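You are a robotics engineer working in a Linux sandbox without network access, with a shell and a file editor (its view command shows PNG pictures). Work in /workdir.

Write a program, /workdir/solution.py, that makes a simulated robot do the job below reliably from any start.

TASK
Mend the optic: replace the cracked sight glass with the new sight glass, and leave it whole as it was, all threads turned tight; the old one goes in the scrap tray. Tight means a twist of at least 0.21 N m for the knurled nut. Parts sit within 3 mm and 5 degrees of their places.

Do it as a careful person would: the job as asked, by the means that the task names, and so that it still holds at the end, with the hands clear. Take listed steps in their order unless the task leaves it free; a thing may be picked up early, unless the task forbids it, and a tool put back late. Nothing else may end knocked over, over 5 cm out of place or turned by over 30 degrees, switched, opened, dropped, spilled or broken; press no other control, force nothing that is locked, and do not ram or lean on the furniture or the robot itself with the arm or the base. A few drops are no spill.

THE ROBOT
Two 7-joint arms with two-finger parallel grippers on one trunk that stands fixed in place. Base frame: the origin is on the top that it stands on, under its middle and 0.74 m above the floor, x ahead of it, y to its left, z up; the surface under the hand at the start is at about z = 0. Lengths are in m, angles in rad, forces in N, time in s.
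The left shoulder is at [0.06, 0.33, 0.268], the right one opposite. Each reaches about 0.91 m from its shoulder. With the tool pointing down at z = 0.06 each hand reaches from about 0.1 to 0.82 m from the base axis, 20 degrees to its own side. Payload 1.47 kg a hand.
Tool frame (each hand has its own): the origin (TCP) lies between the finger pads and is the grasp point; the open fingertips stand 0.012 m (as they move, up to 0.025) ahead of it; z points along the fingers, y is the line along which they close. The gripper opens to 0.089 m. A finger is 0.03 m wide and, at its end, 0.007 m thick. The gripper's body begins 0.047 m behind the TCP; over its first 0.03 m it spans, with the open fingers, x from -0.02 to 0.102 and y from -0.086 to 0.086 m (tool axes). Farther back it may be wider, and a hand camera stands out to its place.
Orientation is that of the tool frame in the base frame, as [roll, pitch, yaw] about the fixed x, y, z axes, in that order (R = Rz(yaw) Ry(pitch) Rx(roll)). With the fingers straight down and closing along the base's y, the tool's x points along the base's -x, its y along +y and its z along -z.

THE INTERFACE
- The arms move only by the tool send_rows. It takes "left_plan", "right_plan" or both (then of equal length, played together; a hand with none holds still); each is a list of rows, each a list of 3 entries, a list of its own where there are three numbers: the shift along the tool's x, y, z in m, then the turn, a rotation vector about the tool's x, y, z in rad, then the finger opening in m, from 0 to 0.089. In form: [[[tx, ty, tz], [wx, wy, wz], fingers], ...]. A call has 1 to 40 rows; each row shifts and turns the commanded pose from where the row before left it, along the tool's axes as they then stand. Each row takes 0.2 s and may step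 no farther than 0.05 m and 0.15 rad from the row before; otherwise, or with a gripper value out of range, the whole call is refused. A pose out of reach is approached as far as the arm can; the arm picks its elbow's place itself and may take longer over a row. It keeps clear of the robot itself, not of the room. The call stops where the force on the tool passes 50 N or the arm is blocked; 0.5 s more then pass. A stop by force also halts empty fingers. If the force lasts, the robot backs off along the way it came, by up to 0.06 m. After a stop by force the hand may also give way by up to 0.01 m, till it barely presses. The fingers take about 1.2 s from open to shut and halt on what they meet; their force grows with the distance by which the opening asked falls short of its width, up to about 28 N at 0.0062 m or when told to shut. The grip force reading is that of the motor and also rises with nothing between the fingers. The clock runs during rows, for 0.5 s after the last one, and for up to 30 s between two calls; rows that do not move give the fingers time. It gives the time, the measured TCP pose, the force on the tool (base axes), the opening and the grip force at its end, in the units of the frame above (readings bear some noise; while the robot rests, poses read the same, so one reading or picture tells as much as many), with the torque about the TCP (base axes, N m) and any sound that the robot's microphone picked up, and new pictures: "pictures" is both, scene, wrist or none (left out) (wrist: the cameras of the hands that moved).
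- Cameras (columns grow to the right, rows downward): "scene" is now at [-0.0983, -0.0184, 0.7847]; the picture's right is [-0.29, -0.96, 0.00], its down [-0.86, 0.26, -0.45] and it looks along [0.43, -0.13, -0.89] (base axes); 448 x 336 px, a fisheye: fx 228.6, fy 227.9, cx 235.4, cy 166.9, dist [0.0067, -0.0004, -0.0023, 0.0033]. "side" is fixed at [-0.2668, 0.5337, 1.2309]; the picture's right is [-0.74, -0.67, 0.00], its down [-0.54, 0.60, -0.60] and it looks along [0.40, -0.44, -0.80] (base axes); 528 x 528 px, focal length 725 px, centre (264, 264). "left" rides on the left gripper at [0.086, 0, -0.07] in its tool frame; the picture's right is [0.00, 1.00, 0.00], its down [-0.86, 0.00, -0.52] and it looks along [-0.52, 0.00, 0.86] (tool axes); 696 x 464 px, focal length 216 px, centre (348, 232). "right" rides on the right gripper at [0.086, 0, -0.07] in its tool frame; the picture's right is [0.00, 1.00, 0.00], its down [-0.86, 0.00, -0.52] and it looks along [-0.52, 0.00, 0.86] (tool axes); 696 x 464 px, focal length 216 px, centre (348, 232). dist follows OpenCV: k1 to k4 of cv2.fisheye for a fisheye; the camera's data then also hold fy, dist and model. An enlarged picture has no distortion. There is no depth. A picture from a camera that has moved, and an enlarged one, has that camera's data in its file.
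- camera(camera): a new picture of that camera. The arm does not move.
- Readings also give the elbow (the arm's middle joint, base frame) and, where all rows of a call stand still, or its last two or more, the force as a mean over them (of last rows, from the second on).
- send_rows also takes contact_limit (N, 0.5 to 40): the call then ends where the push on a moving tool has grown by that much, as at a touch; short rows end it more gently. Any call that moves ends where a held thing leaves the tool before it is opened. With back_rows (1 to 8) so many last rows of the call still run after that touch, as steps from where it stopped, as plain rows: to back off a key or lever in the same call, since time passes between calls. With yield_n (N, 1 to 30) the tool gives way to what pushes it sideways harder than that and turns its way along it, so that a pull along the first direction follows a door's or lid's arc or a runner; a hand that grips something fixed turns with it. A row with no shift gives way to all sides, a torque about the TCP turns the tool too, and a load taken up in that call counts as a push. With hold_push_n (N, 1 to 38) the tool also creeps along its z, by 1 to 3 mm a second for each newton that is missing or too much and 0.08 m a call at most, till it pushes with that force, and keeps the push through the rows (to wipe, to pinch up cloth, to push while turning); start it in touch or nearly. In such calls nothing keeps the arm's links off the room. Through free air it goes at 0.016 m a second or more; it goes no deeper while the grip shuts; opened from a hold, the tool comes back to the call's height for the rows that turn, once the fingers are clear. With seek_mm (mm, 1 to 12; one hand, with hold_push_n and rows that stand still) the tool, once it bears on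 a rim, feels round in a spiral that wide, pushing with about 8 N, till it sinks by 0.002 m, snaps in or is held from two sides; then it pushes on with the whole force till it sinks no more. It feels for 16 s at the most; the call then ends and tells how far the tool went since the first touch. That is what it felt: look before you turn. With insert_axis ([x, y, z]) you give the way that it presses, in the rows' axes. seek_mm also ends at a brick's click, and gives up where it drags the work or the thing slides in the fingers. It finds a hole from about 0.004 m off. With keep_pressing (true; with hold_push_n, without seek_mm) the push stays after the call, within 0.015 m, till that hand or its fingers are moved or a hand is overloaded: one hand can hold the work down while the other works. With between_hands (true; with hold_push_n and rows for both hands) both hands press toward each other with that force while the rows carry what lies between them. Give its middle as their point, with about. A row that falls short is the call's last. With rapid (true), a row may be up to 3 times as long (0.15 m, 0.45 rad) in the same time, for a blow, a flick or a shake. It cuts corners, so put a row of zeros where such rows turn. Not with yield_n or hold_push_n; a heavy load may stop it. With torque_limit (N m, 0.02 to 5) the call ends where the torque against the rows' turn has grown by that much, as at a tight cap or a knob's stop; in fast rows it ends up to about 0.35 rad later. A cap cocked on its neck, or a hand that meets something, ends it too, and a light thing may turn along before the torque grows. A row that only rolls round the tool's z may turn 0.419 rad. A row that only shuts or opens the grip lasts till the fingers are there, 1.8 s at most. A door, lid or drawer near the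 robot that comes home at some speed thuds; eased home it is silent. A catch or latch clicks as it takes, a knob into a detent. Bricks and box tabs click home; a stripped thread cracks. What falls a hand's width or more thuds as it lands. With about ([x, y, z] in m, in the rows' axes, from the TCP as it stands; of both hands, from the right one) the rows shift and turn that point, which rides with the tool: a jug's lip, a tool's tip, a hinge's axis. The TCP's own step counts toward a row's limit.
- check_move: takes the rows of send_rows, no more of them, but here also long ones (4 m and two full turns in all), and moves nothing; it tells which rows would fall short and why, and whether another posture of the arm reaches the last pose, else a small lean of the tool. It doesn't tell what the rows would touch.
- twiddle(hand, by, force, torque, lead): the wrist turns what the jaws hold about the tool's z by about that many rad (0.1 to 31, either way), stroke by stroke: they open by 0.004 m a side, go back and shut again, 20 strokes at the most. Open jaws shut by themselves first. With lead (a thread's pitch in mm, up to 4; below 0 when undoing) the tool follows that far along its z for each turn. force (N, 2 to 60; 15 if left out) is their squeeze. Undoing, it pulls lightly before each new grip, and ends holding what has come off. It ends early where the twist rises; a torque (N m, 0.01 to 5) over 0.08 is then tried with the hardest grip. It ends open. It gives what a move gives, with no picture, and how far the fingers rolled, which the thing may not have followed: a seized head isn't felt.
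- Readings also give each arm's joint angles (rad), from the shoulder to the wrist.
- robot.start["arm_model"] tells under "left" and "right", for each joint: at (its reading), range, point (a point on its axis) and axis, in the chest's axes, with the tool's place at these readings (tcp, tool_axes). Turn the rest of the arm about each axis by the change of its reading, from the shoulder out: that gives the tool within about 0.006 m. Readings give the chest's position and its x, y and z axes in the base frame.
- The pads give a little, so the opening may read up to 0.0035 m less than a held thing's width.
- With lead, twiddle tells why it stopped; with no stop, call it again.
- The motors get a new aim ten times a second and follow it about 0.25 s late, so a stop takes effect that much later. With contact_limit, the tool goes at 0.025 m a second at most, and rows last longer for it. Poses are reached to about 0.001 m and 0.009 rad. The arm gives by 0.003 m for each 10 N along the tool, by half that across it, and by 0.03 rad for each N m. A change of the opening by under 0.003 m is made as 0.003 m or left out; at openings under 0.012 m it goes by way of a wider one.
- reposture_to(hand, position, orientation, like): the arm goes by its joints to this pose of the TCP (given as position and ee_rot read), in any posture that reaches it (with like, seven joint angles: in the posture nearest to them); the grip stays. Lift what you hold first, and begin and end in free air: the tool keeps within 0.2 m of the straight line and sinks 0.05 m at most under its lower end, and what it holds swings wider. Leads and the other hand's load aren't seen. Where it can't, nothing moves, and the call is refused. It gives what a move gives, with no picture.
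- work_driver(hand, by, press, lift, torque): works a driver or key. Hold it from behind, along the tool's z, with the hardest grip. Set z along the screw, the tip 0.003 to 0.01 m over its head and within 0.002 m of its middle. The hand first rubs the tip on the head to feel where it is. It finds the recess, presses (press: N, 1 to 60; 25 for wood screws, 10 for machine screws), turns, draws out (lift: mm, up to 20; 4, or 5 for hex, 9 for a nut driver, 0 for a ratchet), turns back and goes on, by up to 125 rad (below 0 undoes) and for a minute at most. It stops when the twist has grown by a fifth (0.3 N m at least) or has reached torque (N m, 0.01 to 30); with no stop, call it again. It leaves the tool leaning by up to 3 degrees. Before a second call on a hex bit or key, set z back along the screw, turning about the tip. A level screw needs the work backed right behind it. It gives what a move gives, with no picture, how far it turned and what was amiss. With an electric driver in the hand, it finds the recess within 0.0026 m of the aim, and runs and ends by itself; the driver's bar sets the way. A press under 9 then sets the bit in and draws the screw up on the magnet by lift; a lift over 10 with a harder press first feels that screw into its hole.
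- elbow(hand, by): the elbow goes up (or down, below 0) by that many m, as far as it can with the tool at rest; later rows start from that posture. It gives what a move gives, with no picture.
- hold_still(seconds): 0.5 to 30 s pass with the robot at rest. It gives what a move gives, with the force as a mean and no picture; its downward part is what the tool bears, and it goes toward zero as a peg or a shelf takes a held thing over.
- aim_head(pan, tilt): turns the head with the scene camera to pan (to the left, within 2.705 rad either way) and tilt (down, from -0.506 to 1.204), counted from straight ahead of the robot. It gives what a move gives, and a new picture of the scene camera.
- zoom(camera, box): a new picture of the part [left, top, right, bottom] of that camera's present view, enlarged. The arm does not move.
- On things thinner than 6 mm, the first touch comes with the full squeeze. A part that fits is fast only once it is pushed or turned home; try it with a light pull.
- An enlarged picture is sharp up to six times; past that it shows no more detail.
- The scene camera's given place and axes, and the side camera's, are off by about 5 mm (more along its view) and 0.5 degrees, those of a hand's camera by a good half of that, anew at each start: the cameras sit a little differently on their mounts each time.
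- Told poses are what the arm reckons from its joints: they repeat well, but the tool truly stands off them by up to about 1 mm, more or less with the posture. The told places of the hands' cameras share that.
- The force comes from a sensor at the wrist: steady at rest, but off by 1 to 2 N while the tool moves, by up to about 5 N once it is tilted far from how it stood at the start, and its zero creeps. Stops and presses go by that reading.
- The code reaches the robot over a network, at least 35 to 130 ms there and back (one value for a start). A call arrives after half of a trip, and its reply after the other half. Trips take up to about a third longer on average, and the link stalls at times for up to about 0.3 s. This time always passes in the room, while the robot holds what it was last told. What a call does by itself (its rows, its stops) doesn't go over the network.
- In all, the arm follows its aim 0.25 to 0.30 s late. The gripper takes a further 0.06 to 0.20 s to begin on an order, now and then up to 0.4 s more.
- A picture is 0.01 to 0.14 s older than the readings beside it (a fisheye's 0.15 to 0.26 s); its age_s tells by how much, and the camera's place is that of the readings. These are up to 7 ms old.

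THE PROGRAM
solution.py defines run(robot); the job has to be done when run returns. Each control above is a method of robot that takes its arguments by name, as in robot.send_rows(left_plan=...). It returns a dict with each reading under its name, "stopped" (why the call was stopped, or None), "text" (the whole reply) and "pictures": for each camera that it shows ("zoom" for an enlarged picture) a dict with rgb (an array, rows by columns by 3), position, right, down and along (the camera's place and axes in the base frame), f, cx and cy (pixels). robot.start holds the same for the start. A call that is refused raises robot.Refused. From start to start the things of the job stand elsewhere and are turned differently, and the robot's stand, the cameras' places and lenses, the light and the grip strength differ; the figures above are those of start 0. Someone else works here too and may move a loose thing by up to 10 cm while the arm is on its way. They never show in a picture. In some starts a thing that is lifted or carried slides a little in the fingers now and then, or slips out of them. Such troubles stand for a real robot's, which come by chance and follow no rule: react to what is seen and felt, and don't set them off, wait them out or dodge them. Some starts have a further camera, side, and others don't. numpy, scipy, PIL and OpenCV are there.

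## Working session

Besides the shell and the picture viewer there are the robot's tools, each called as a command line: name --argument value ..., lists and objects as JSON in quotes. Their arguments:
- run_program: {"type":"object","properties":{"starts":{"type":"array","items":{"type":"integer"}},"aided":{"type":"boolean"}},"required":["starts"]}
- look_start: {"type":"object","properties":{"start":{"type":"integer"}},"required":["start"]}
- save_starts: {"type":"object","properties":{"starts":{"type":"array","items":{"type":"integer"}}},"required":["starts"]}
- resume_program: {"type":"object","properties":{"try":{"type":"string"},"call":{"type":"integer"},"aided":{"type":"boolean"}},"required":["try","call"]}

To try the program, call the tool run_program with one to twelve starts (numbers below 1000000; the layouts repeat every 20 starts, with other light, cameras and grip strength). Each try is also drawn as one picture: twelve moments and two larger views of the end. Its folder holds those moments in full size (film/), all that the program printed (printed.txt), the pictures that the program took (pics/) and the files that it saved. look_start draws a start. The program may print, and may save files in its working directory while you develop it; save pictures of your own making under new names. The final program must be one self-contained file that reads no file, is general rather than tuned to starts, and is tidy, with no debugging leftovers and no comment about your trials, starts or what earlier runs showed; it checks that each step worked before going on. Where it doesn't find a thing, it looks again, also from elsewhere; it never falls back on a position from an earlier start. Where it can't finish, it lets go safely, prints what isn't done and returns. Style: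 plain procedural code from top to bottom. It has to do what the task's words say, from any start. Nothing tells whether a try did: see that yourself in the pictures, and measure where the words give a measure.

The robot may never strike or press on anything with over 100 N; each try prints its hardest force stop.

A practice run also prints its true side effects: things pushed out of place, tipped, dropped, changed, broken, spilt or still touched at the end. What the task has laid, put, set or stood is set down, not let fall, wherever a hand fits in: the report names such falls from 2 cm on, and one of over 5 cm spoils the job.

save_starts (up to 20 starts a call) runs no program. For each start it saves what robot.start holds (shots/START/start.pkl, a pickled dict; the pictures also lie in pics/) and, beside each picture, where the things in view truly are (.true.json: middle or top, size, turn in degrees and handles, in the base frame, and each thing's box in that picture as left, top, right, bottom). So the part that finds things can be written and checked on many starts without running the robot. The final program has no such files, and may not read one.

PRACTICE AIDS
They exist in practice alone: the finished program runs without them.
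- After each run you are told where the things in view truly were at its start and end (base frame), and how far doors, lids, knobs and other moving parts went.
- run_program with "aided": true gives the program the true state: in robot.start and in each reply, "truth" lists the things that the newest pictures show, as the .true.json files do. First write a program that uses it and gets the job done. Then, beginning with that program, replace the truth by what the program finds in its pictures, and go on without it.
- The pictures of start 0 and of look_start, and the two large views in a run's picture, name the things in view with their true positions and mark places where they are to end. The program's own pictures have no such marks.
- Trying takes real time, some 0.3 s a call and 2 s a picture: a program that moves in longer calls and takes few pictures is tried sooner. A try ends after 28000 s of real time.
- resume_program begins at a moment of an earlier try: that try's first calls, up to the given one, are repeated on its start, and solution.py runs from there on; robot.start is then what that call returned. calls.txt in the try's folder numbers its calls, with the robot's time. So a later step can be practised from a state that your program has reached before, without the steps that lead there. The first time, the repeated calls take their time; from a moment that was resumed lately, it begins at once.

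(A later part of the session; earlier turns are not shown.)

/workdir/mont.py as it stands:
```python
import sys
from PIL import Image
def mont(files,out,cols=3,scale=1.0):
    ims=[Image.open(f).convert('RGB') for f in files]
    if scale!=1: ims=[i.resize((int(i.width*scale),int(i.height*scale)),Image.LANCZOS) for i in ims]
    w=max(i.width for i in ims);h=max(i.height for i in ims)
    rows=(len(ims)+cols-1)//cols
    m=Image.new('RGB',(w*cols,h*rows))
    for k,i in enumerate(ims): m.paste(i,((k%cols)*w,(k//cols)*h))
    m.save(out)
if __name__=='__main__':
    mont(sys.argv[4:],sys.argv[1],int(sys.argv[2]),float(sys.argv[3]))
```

View /workdir/v/a.png

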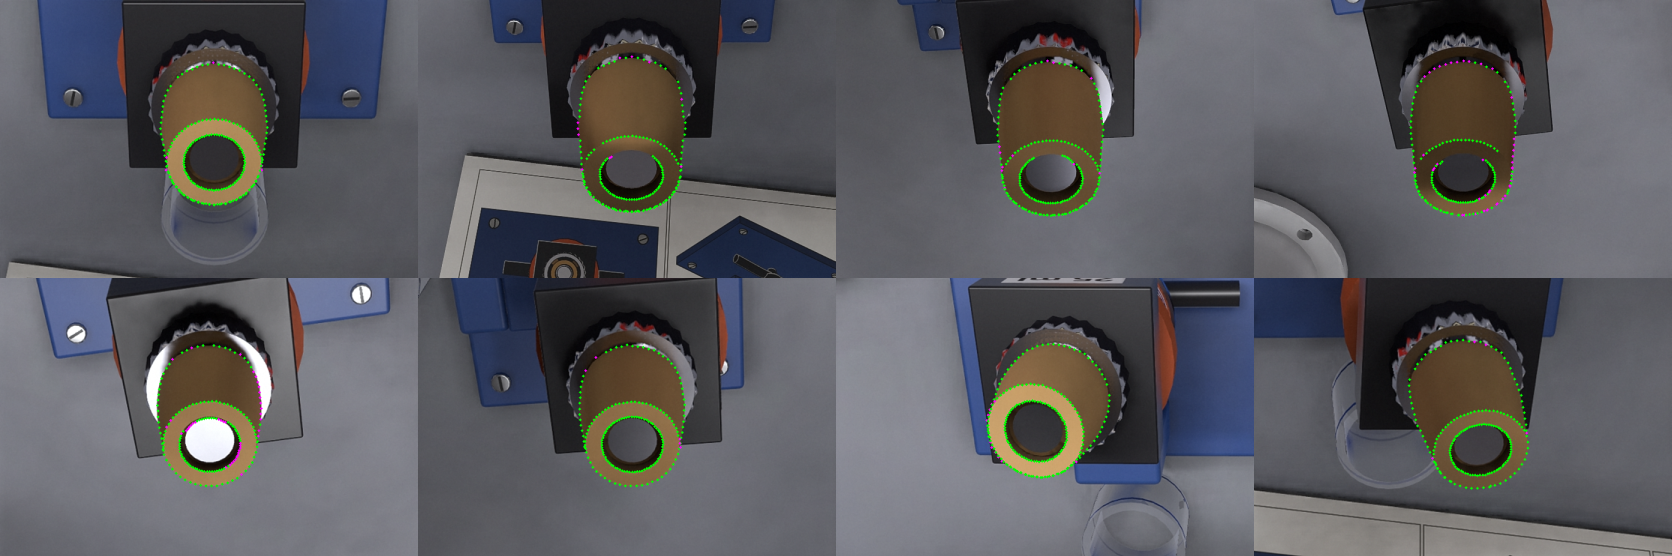

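```bash
cd /workdir; ls; cat vis.py; cat dev.py
```

```text
__pycache__
dev.py
grid.py
mont.py
pics
runs
shots
solution.py
start0
t1.py
v
vis.py
import cv2
import numpy as np
from scipy.ndimage import map_coordinates
from scipy.optimize import least_squares
from scipy.spatial.transform import Rotation
from types import SimpleNamespace
S = SimpleNamespace(white=np.ones(3), lens=np.zeros(6))

def rot(v):
    return Rotation.from_rotvec(v).as_matrix()

def camera_pose(pic, lens=None):
    lens = S.lens if lens is None else lens
    axes = np.array([pic["right"], pic["down"], pic["along"]]).T
    return pic["position"] + axes @ lens[:3], axes @ rot(lens[3:])

def project(pic, points, lens=None):
    place, axes = camera_pose(pic, lens)
    q = (np.asarray(points) - place) @ axes
    return q[..., :2] / np.maximum(q[..., 2:], 1e-3) * pic["f"] + [pic["cx"] - 0.5, pic["cy"] - 0.5]

def feature(pic, name):
    if name not in pic:
        r, g, b = cv2.split(cv2.GaussianBlur((pic["rgb"] / S.white).astype(np.float32), (0, 0), 1.0))
        total = r + g + b + 40
        rg, gb = (r - g) / total, (g - b) / total
        light = np.log(total)
        pic.update(light=light / 6, dark=-light / 6, tan=gb + np.minimum(rg, 0.3 - 1.5 * rg) / 2,
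                   orange=np.minimum(rg, 4 * gb), red=rg - 2 * np.abs(gb), blue=(b - (r + g) / 2) / total)
    return pic[name]

def sample(image, uv):
    return map_coordinates(image, [uv[..., 1], uv[..., 0]], order=1, mode="nearest")

def ring(radius, z, n=48):
    a = np.arange(n) * 2 * np.pi / n
    return np.stack([radius * np.cos(a), radius * np.sin(a), np.full(n, z)], 1)

def box(x, y, z):
    return np.array([[a, b, c] for a in x for b in y for c in z])

def trace(uv, count=72):
    hull = cv2.convexHull(uv.astype(np.float32), returnPoints=False)[:, 0]
    after = np.roll(hull, -1)
    sides = uv[after] - uv[hull]
    length = np.linalg.norm(sides, axis=1) + 1e-9
    ends = np.cumsum(length)
    at = (np.arange(count) + 0.5) / count * ends[-1]
    k = np.searchsorted(ends, at)
    t = 1 - (ends[k] - at) / length[k]
    mix = np.zeros((count, len(uv)))
    mix[np.arange(count), hull[k]] = 1 - t
    mix[np.arange(count), after[k]] += t
    return mix, np.stack([sides[k, 1], -sides[k, 0]], 1) / length[k, None]

def response(pic, colour, kind, uv, normal):
    image = feature(pic, colour)
    if kind == "line":
        value = sample(image, uv) - np.maximum(sample(image, uv - 4 * normal), sample(image, uv + 4 * normal))
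    else:
        value = sample(image, uv - 1.5 * normal) - sample(image, uv + 1.5 * normal)
    height, width = image.shape
    inside = (uv[..., 0] > 3) & (uv[..., 0] < width - 4) & (uv[..., 1] > 3) & (uv[..., 1] < height - 4)
    return (np.abs(value) if kind == "any" else value) * inside

def fit(pics, shape, where, start, spread, reaches=(12, 6, 3, 3), debug=None):
    """shape: list of (points, colour, kind, contrast); where(x, pic, points) -> uv"""
    x = np.array(start, float)
    for reach in reaches:
        offsets = np.linspace(-reach, reach, 4 * reach + 1)
        found = []
        for pic in pics:
            for n,(points, colour, kind, contrast) in enumerate(shape):
                uv = where(x, pic, points)
                mix, normal = trace(uv)
                base = mix @ uv
                value = response(pic, colour, kind, base[:, None] + offsets[:, None] * normal[:, None], normal[:, None])
                k = np.argmax((value * np.exp(-0.5 * (offsets / reach) ** 2))[:, 1:-1], 1) + 1
                a, b, c = (value[np.arange(len(k)), k + d] for d in (-1, 0, 1))
                shift = offsets[k] + 0.25 * np.clip((a - c) / np.minimum(a - 2 * b + c, -1e-9), -1, 1)
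                found.append((pic, points, mix, normal, base + shift[:, None] * normal, np.clip(b / contrast - 0.3, 0, 1)))
        def misses(x):
            return [np.sum((mix @ where(x, pic, points) - edge) * normal, 1) for pic, points, mix, normal, edge, _ in found]
        weight = np.concatenate([f[5] for f in found])
        scale = max(0.7, reach / 5)
        def cost(x):
            m = np.concatenate(misses(x)) / scale
            return np.r_[weight * np.sign(m) * np.sqrt(np.log1p(m * m)), (x - start) / spread]
        x = least_squares(cost, x, x_scale=spread, max_nfev=15).x
    support = np.array([np.mean((np.abs(m) < 1.5) & (f[5] > 0.4)) for m, f in zip(misses(x), found)])
    if debug is not None: debug.extend([(f[0],f[4],f[5],m) for m, f in zip(misses(x), found)])
    return x, support.reshape(len(pics), -1)

def show(debug,path,cols=4,scale=0.6):
    ims={}
    for pic,e,w,m in debug:
        im=ims.setdefault(id(pic),pic['rgb'].copy())
        for p,ww,mm in zip(e,w,m):
            if ww>0.4: cv2.circle(im,(int(round(p[0])),int(round(p[1]))),2,(0,255,0) if abs(mm)<1.5 else (255,0,255),-1)
    L=[cv2.resize(i,None,fx=scale,fy=scale,interpolation=cv2.INTER_AREA) for i in ims.values()]
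    while len(L)%cols: L.append(0*L[0])
    cv2.imwrite(path,np.vstack([np.hstack(L[i:i+cols]) for i in range(0,len(L),cols)])[...,::-1])
import numpy as np
from scipy.spatial.transform import Rotation as Rot
np.set_printoptions(precision=4,suppress=True,linewidth=200)
class S: pass
s=S(); s.verbose=False
def init(robot):
    s.robot=robot; s.last=robot.start; s.w={h:robot.start[h+'_gripper_width'] for h in('left','right')}
    s.w={h:(0.089 if v>0.085 else v) for h,v in s.w.items()}
def down(yaw=0.0):
    return Rot.from_euler('z',yaw).as_matrix()@np.diag([-1.,1,-1])
def pose(h='left'):
    return np.array(s.last[h+'_position']),Rot.from_euler('xyz',s.last[h+'_ee_rot']).as_matrix()
def tip(w): return 0.012+np.sqrt(0.055**2-(0.035465-(0.089-w)/2)**2)-0.042039
def rep(tag,r,h='left'):
    s.last=r if h+'_position' in r else s.last
    extra=[l for l in r['text'].split('\n') if not l.startswith(('left_','right_','chest','head pan','time_s')) and (s.verbose or 'joints allow' not in l)]
    if h+'_position' in r:
        p,R=pose(h)
        print(f"[{tag}] t={r['time_s']:.1f} p={p} rv={Rot.from_matrix(R@down().T).as_rotvec()} F={r[h+'_contact_force']} T={r[h+'_ft_torque']} w={r[h+'_gripper_width']} g={r[h+'_finger_force']} j7={r[h+'_joint angles'][6]} stop={(r['stopped'] or '')[:60]}",[e[:150] for e in extra if not e.startswith('stopped in')])
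    else: print(tag,extra)
    return r
def rows(p,R,w,h='left',step=0.04,ang=0.14):
    p0,R0=pose(h); p=np.array(p,float)
    rv=Rot.from_matrix(R0.T@R).as_rotvec()
    n=int(max(1,np.ceil(np.linalg.norm(p-p0)/step),np.ceil(np.linalg.norm(rv)/ang)))
    out=[];Rk=R0
    for k in range(n):
        out.append([list(Rk.T@(p-p0)/n),list(rv/n),w]); Rk=Rk@Rot.from_rotvec(rv/n).as_matrix()
    return out
def go(p,R=None,w=None,h='left',step=0.04,tag='go',**kw):
    if R is None: R=pose(h)[1]
    if w is None: w=s.w[h]
    s.w[h]=w
    return rep(tag,s.robot.send_rows(**{h+'_plan':rows(p,R,w,h,step)},**kw),h)
def still(n=1,w=None,h='left',tag='still',**kw):
    if w is None: w=s.w[h]
    s.w[h]=w
    return rep(tag,s.robot.send_rows(**{h+'_plan':[[[0,0,0],[0,0,0],w]]*n},**kw),h)
def truth(r=None):
    r=r or s.last
    t=r.get('truth')
    if isinstance(t,dict): t=t.get('things',t)
    return {x['name']:x for x in t} if t else {}
def ptruth(r=None):
    for k,x in truth(r).items():
        if k not in('leaflet','optic scrap','clamp bar','scrap tray'): print('     ',k,x.get('centre'),x.get('yaw'),x.get('tilt'))
def proj(c,P):
    d=np.array(P)-c['position']; z=d@c['along']
    return np.stack([c['cx']+c['f']*(d@c['right'])/z,c['cy']+c['f']*(d@c['down'])/z],-1)
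def zoomat(cam,P,rad):
    c=s.robot.camera(camera=cam)['pictures'][cam]
    u=proj(c,P); z=(np.array(P)-c['position'])@c['along']; r=c['f']*rad/z
    H,W=c['rgb'].shape[:2]; a=W/H
    r=min(r,H/2)
    x=np.clip(u[0],r*a,W-r*a);y=np.clip(u[1],r,H-r)
    return s.robot.zoom(camera=cam,box=[float(x-r*a),float(y-r),float(x+r*a),float(y+r)])
```

```bash
cd /workdir; cat t1.py; cat solution.py; ls runs; nproc; free -g
```

```text
from vis import *
import pickle
np.set_printoptions(precision=4,suppress=True,linewidth=200)
for s in range(0,20,3):
    d=pickle.load(open(f'shots/{s}/start.pkl','rb')); c=d['pictures']['left']
    R=Rotation.from_euler('xyz',d['left_ee_rot']).as_matrix()
    print(R.T@(c['position']-d['left_position']),R.T@c['along'],c['f'],c['rgb'].shape)
D=pickle.load(open('runs/009_start8/data.pkl','rb'))
pics=[c for t,r,c in D if t=='cork']
# params: centre(3), lens(6), r_out, r_in, r_mid, z_mid, r_bot
def where(x,pic,key):
    ro,ri,rm,zm,rb=x[9:]
    P={'sil':np.r_[ring(ro,0),ring(rm,zm),ring(rb,-0.026)],'in':ring(ri,0),'out':ring(ro,0)}[key]
    return project(pic,P+x[:3],x[3:9])
x0=np.r_[0.255,0.17,0.181,np.zeros(6),0.009,0.006,0.011,-0.015,0.0105]
sp=np.r_[0.005,0.005,0.00001,[0.003]*3,[0.005]*3,0.001,0.001,0.001,0.005,0.001]
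x,su=fit(pics[:10],[('sil','tan','edge',0.05)],where,x0,np.r_[sp[:9],[1e-5]*5],(50,25,12))
print(x)
dbg=[]
x1=x.copy()
x,su=fit(pics[:10],[('sil','tan','edge',0.05),('in','light','any',0.03),('out','light','any',0.02)],where,x,sp,(12,6,3,3),dbg)
print(x*1000,su.mean(0))
for p in pics:
    y,su=fit([p],[('sil','tan','edge',0.05),('in','light','any',0.03),('out','light','any',0.02)],lambda y,pic,k:where(np.r_[y,x[3:]],pic,k),x[:3],np.array([.005]*3),(12,6,3,3))
    y2,su=fit([p],[('sil','tan','edge',0.05),('in','light','any',0.03),('out','light','any',0.02)],lambda y,pic,k:where(np.r_[y,x[2:]],pic,k),x[:2],np.array([.005]*2),(12,6,3,3))
    print((y-x[:3])*1000,(y2-x[:2])*1000,su)
show(dbg[:24],'v/a.png')
import sys,time,pickle; sys.path.insert(0,'/workdir')
from dev import *
def orient(yaw): return list(Rot.from_matrix(down(yaw)).as_euler('xyz'))
def run(robot):
    sys.stdout=open('log.txt','w')
    init(robot)
    T=truth(robot.start)
    A=np.array(T['cork']['centre'][:2]); G=np.array(T['new sight glass']['centre'][:2]); Y=np.array(T['optic scrap']['top'][:2])
    print('>>',A,G,Y)
    for h,o in(('right','left'),('left','right')):
        try:
            if o=='left':
                rep('park',robot.reposture_to(hand='left',position=[0.17,0.68,0.45],orientation=orient(2.2),like=[1.0,0,-2.25,1.7,0,1.5,-2.1]),'left')
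                print('>> park',s.last['time_s'],s.last['left_joint angles'])
                robot.camera(camera='side')
            else:
                go([0.3,-0.2,0.45],down(),h='right')
                rep('park',robot.reposture_to(hand='right',position=[0.17,-0.68,0.45],orientation=orient(-0.3),like=[-1.25,0,0,1.7,0,1.5,-2.1]),'right')
                rep('park',robot.reposture_to(hand='left',position=[0.33,0.15,0.42],orientation=orient(0),like=[1.1,-0.5,-0.4,1.95,-0.2,1.65,-2.4]),'left')
                print('>> park',s.last['time_s'],s.last['right_joint angles'],s.last['left_joint angles'])
        except robot.Refused as e: print('>> refused',e); continue
        for name,xy,z in(('optic',A,0.168),('optic',A,0.112),('glass',G,0.036),('tray',Y,0.04)):
            p,R=pose(h)
            if z!=0.112:
                go([*p[:2],0.3],h=h,w=0.06)
                r=go([*xy,0.24],down(0.5),h=h)
            p,R=pose(h)
            out=''
            for yaw in np.arange(-1.5,5.6,0.5):
                n=max(1,int(abs(yaw-0.5)/1.0+1))
                R1=down(yaw)
                rv=Rot.from_matrix(R.T@down(0.5)).as_rotvec()
                plan=[[list(R.T@(np.array([*xy,0.24])-p)),list(rv),0.06]]+[[[0,0,0],[0,0,-(yaw-0.5)/n],0.06]]*n+[[[0,0,0.24-z],[0,0,0],0.06]]
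                c=robot.check_move(**{h+'_plan':plan})
                out+='+' if 'every row' in c['text'] else '.'
            print('>>',h,name,z,out,np.round(np.linalg.norm(p[:2]-xy),3),s.last[h+'_joint angles'])
        go([*pose(h)[0][:2],0.35],h=h)
    sys.stdout.flush()
002_start15
003_start15
004_start15
005_start15
006_start15
007_start15
008_start15
009_start8
010_start21
010_start24
010_start25
010_start27
010_start28
010_start29
010_start33
010_start34
010_start36
010_start37
010_start38
010_start39
011_start14
011_start16
011_start18
011_start19
011_start5
011_start7
2
               total        used        free      shared  buff/cache   available
Mem:               3           0           3           0           0           3
Swap:              0           0           0
```

```bash
cd /workdir; ls runs/005_start15/pics | grep zoom | grep png | tr '\n' ' '; echo; ls runs/006_start15/pics | grep zoom | grep png| tr '\n' ' '; cat shots/0/pics/*left*.true.json | head -150 | tr -d ' \n'; echo; python3 mont.py v/a.png 3 0.66 runs/005_start15/pics/{047,051,056,067,075,079,084,095,103,107,112,124}_zoom.png
```

```text
047_zoom.png 051_zoom.png 056_zoom.png 062_zoom.png 065_zoom.png 067_zoom.png 075_zoom.png 079_zoom.png 084_zoom.png 090_zoom.png 093_zoom.png 095_zoom.png 103_zoom.png 107_zoom.png 112_zoom.png 118_zoom.png 122_zoom.png 124_zoom.png 
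132_zoom.png 137_zoom.png 144_zoom.png 148_zoom.png 154_zoom.png 160_zoom.png 164_zoom.png 171_zoom.png 177_zoom.png 181_zoom.png 187_zoom.png 194_zoom.png 198_zoom.png {"time_s":0.0,"things":[{"name":"newsightglass","centre":[0.255,-0.089,0.019],"size":[0.041,0.041,0.038],"yaw":91.0,"tilt":0,"foot_top_z":[0.0,0.038],"box":[175,71,215,103]},{"name":"topseal","centre":[0.305,0.07,0.116],"size":[0.049,0.049,0.014],"yaw":-90.0,"tilt":0,"foot_top_z":[0.109,0.123],"box":[270,108,301,140]},{"name":"optichead","centre":[0.305,0.07,0.132],"size":[0.042,0.042,0.018],"yaw":-90.0,"tilt":0,"foot_top_z":[0.123,0.141],"box":[258,111,298,148]},{"name":"knurlednut","centre":[0.305,0.07,0.16],"size":[0.03,0.03,0.038],"yaw":-90.0,"tilt":0,"foot_top_z":[0.141,0.179],"box":[263,118,289,144]},{"name":"cork","centre":[0.305,0.07,0.168],"size":[0.022,0.022,0.026],"yaw":-90.0,"tilt":0,"foot_top_z":[0.155,0.181],"box":[259,121,283,143]},{"name":"crackedsightglass","centre":[0.305,0.07,0.095],"size":[0.041,0.041,0.038],"yaw":-90.0,"tilt":0,"foot_top_z":[0.076,0.114],"box":[294,113,302,134]},{"name":"opticscrap","top":[0.28,-0.231,0.004],"size":[0.124,0.104],"yaw":153.0},{"name":"leaflet","centre":[0.484,0.187,0.133],"size":[0.42,0.193,0.265],"yaw":-83.0,"tilt":0,"foot_top_z":[0.0,0.265],"box":[235,156,531,339]},{"name":"scraptray","centre":[0.28,-0.231,0.015],"size":[0.13,0.11,0.03],"yaw":153.0,"tilt":0,"foot_top_z":[0.0,0.03],"box":[69,43,162,155]}]}
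```

View /workdir/v/a.png

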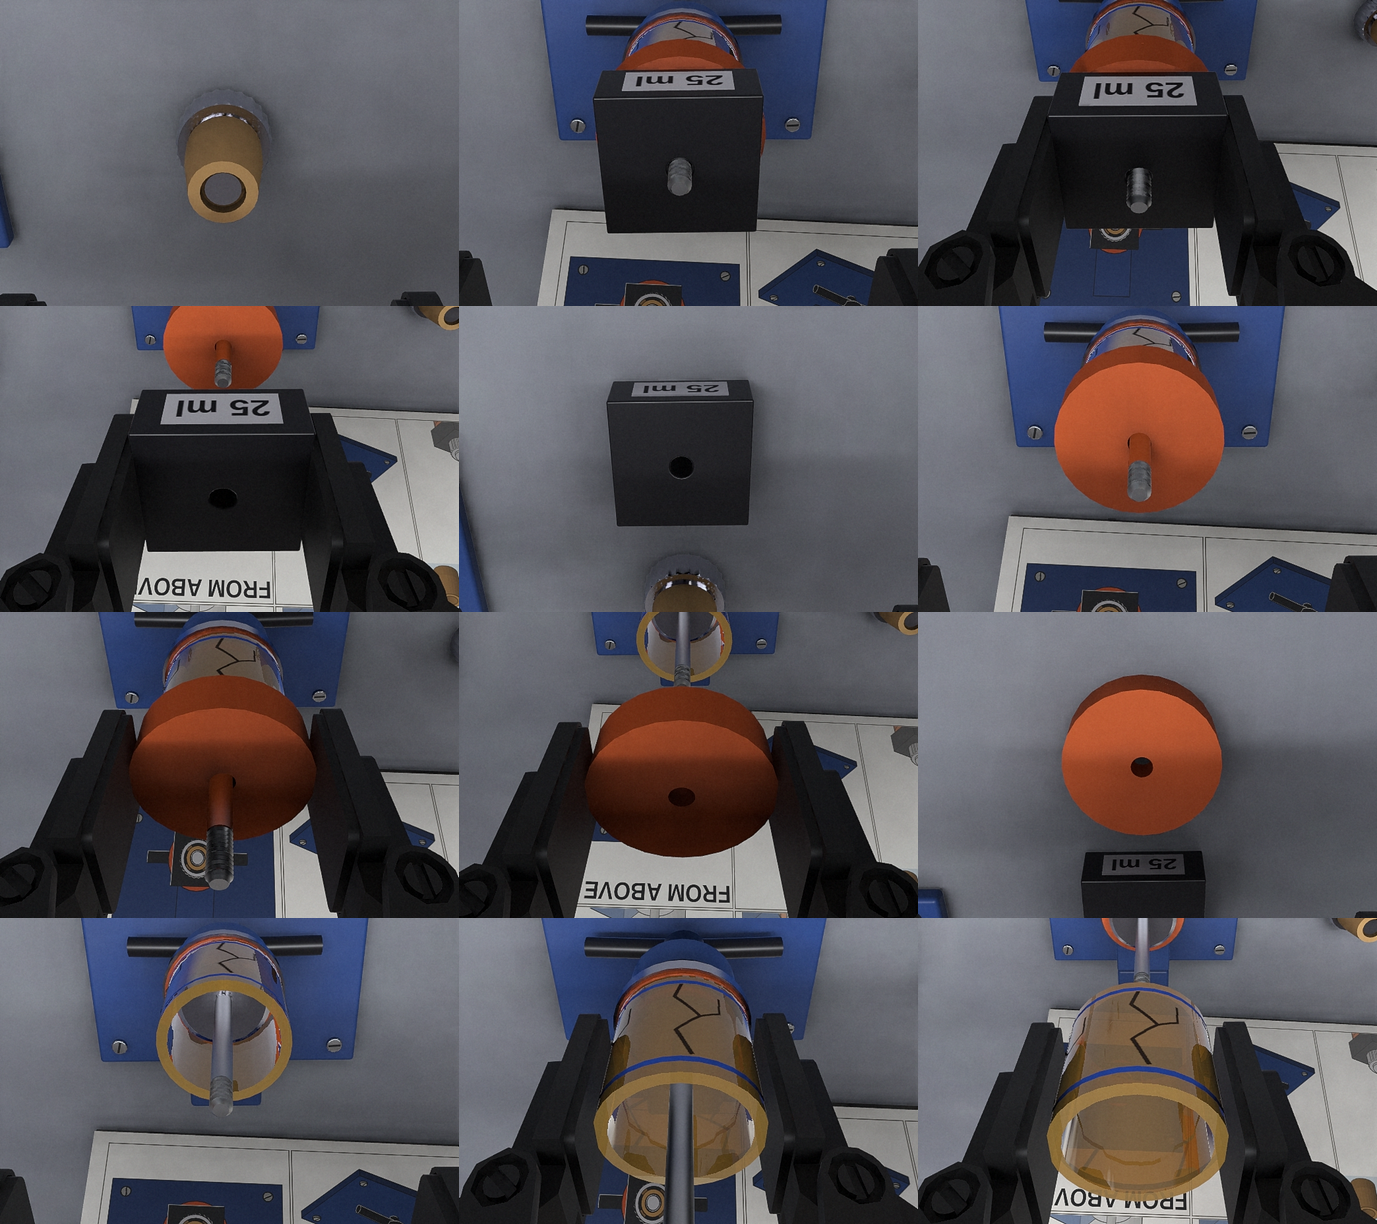

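View /workdir/start0/pics/000_side.png

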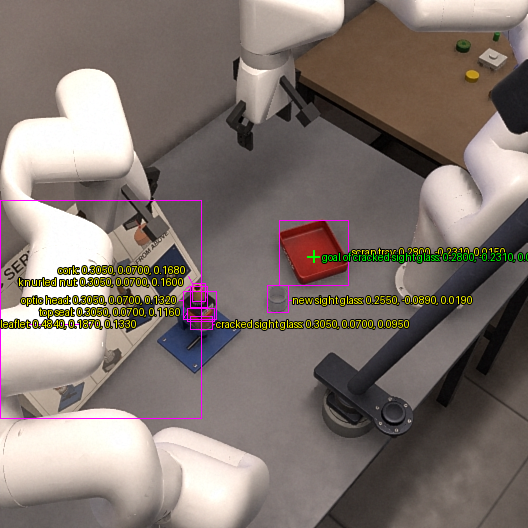

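```bash
cd /workdir; python3 mont.py v/a.png 3 0.66 runs/006_start15/pics/{132,137,144,148,154,160,164,171,177,181,187,198}_zoom.png; python3 - <<'E'
import pickle,cv2,numpy as np
ims=[]
for s in (21,24,25,27,28,29,33,34,36,37,38,39):
    T,D=pickle.load(open(f'runs/010_start{s}/data.pkl','rb'))
    ims.append([p for t,r,p in D if t=='wide0'][0]['rgb'])
ims=[cv2.resize(i,None,fx=.7,fy=.7,interpolation=cv2.INTER_AREA) for i in ims]
cv2.imwrite('v/b.png',np.vstack([np.hstack(ims[i:i+3]) for i in range(0,12,3)])[...,::-1])
E
```

```text
(no output)
```

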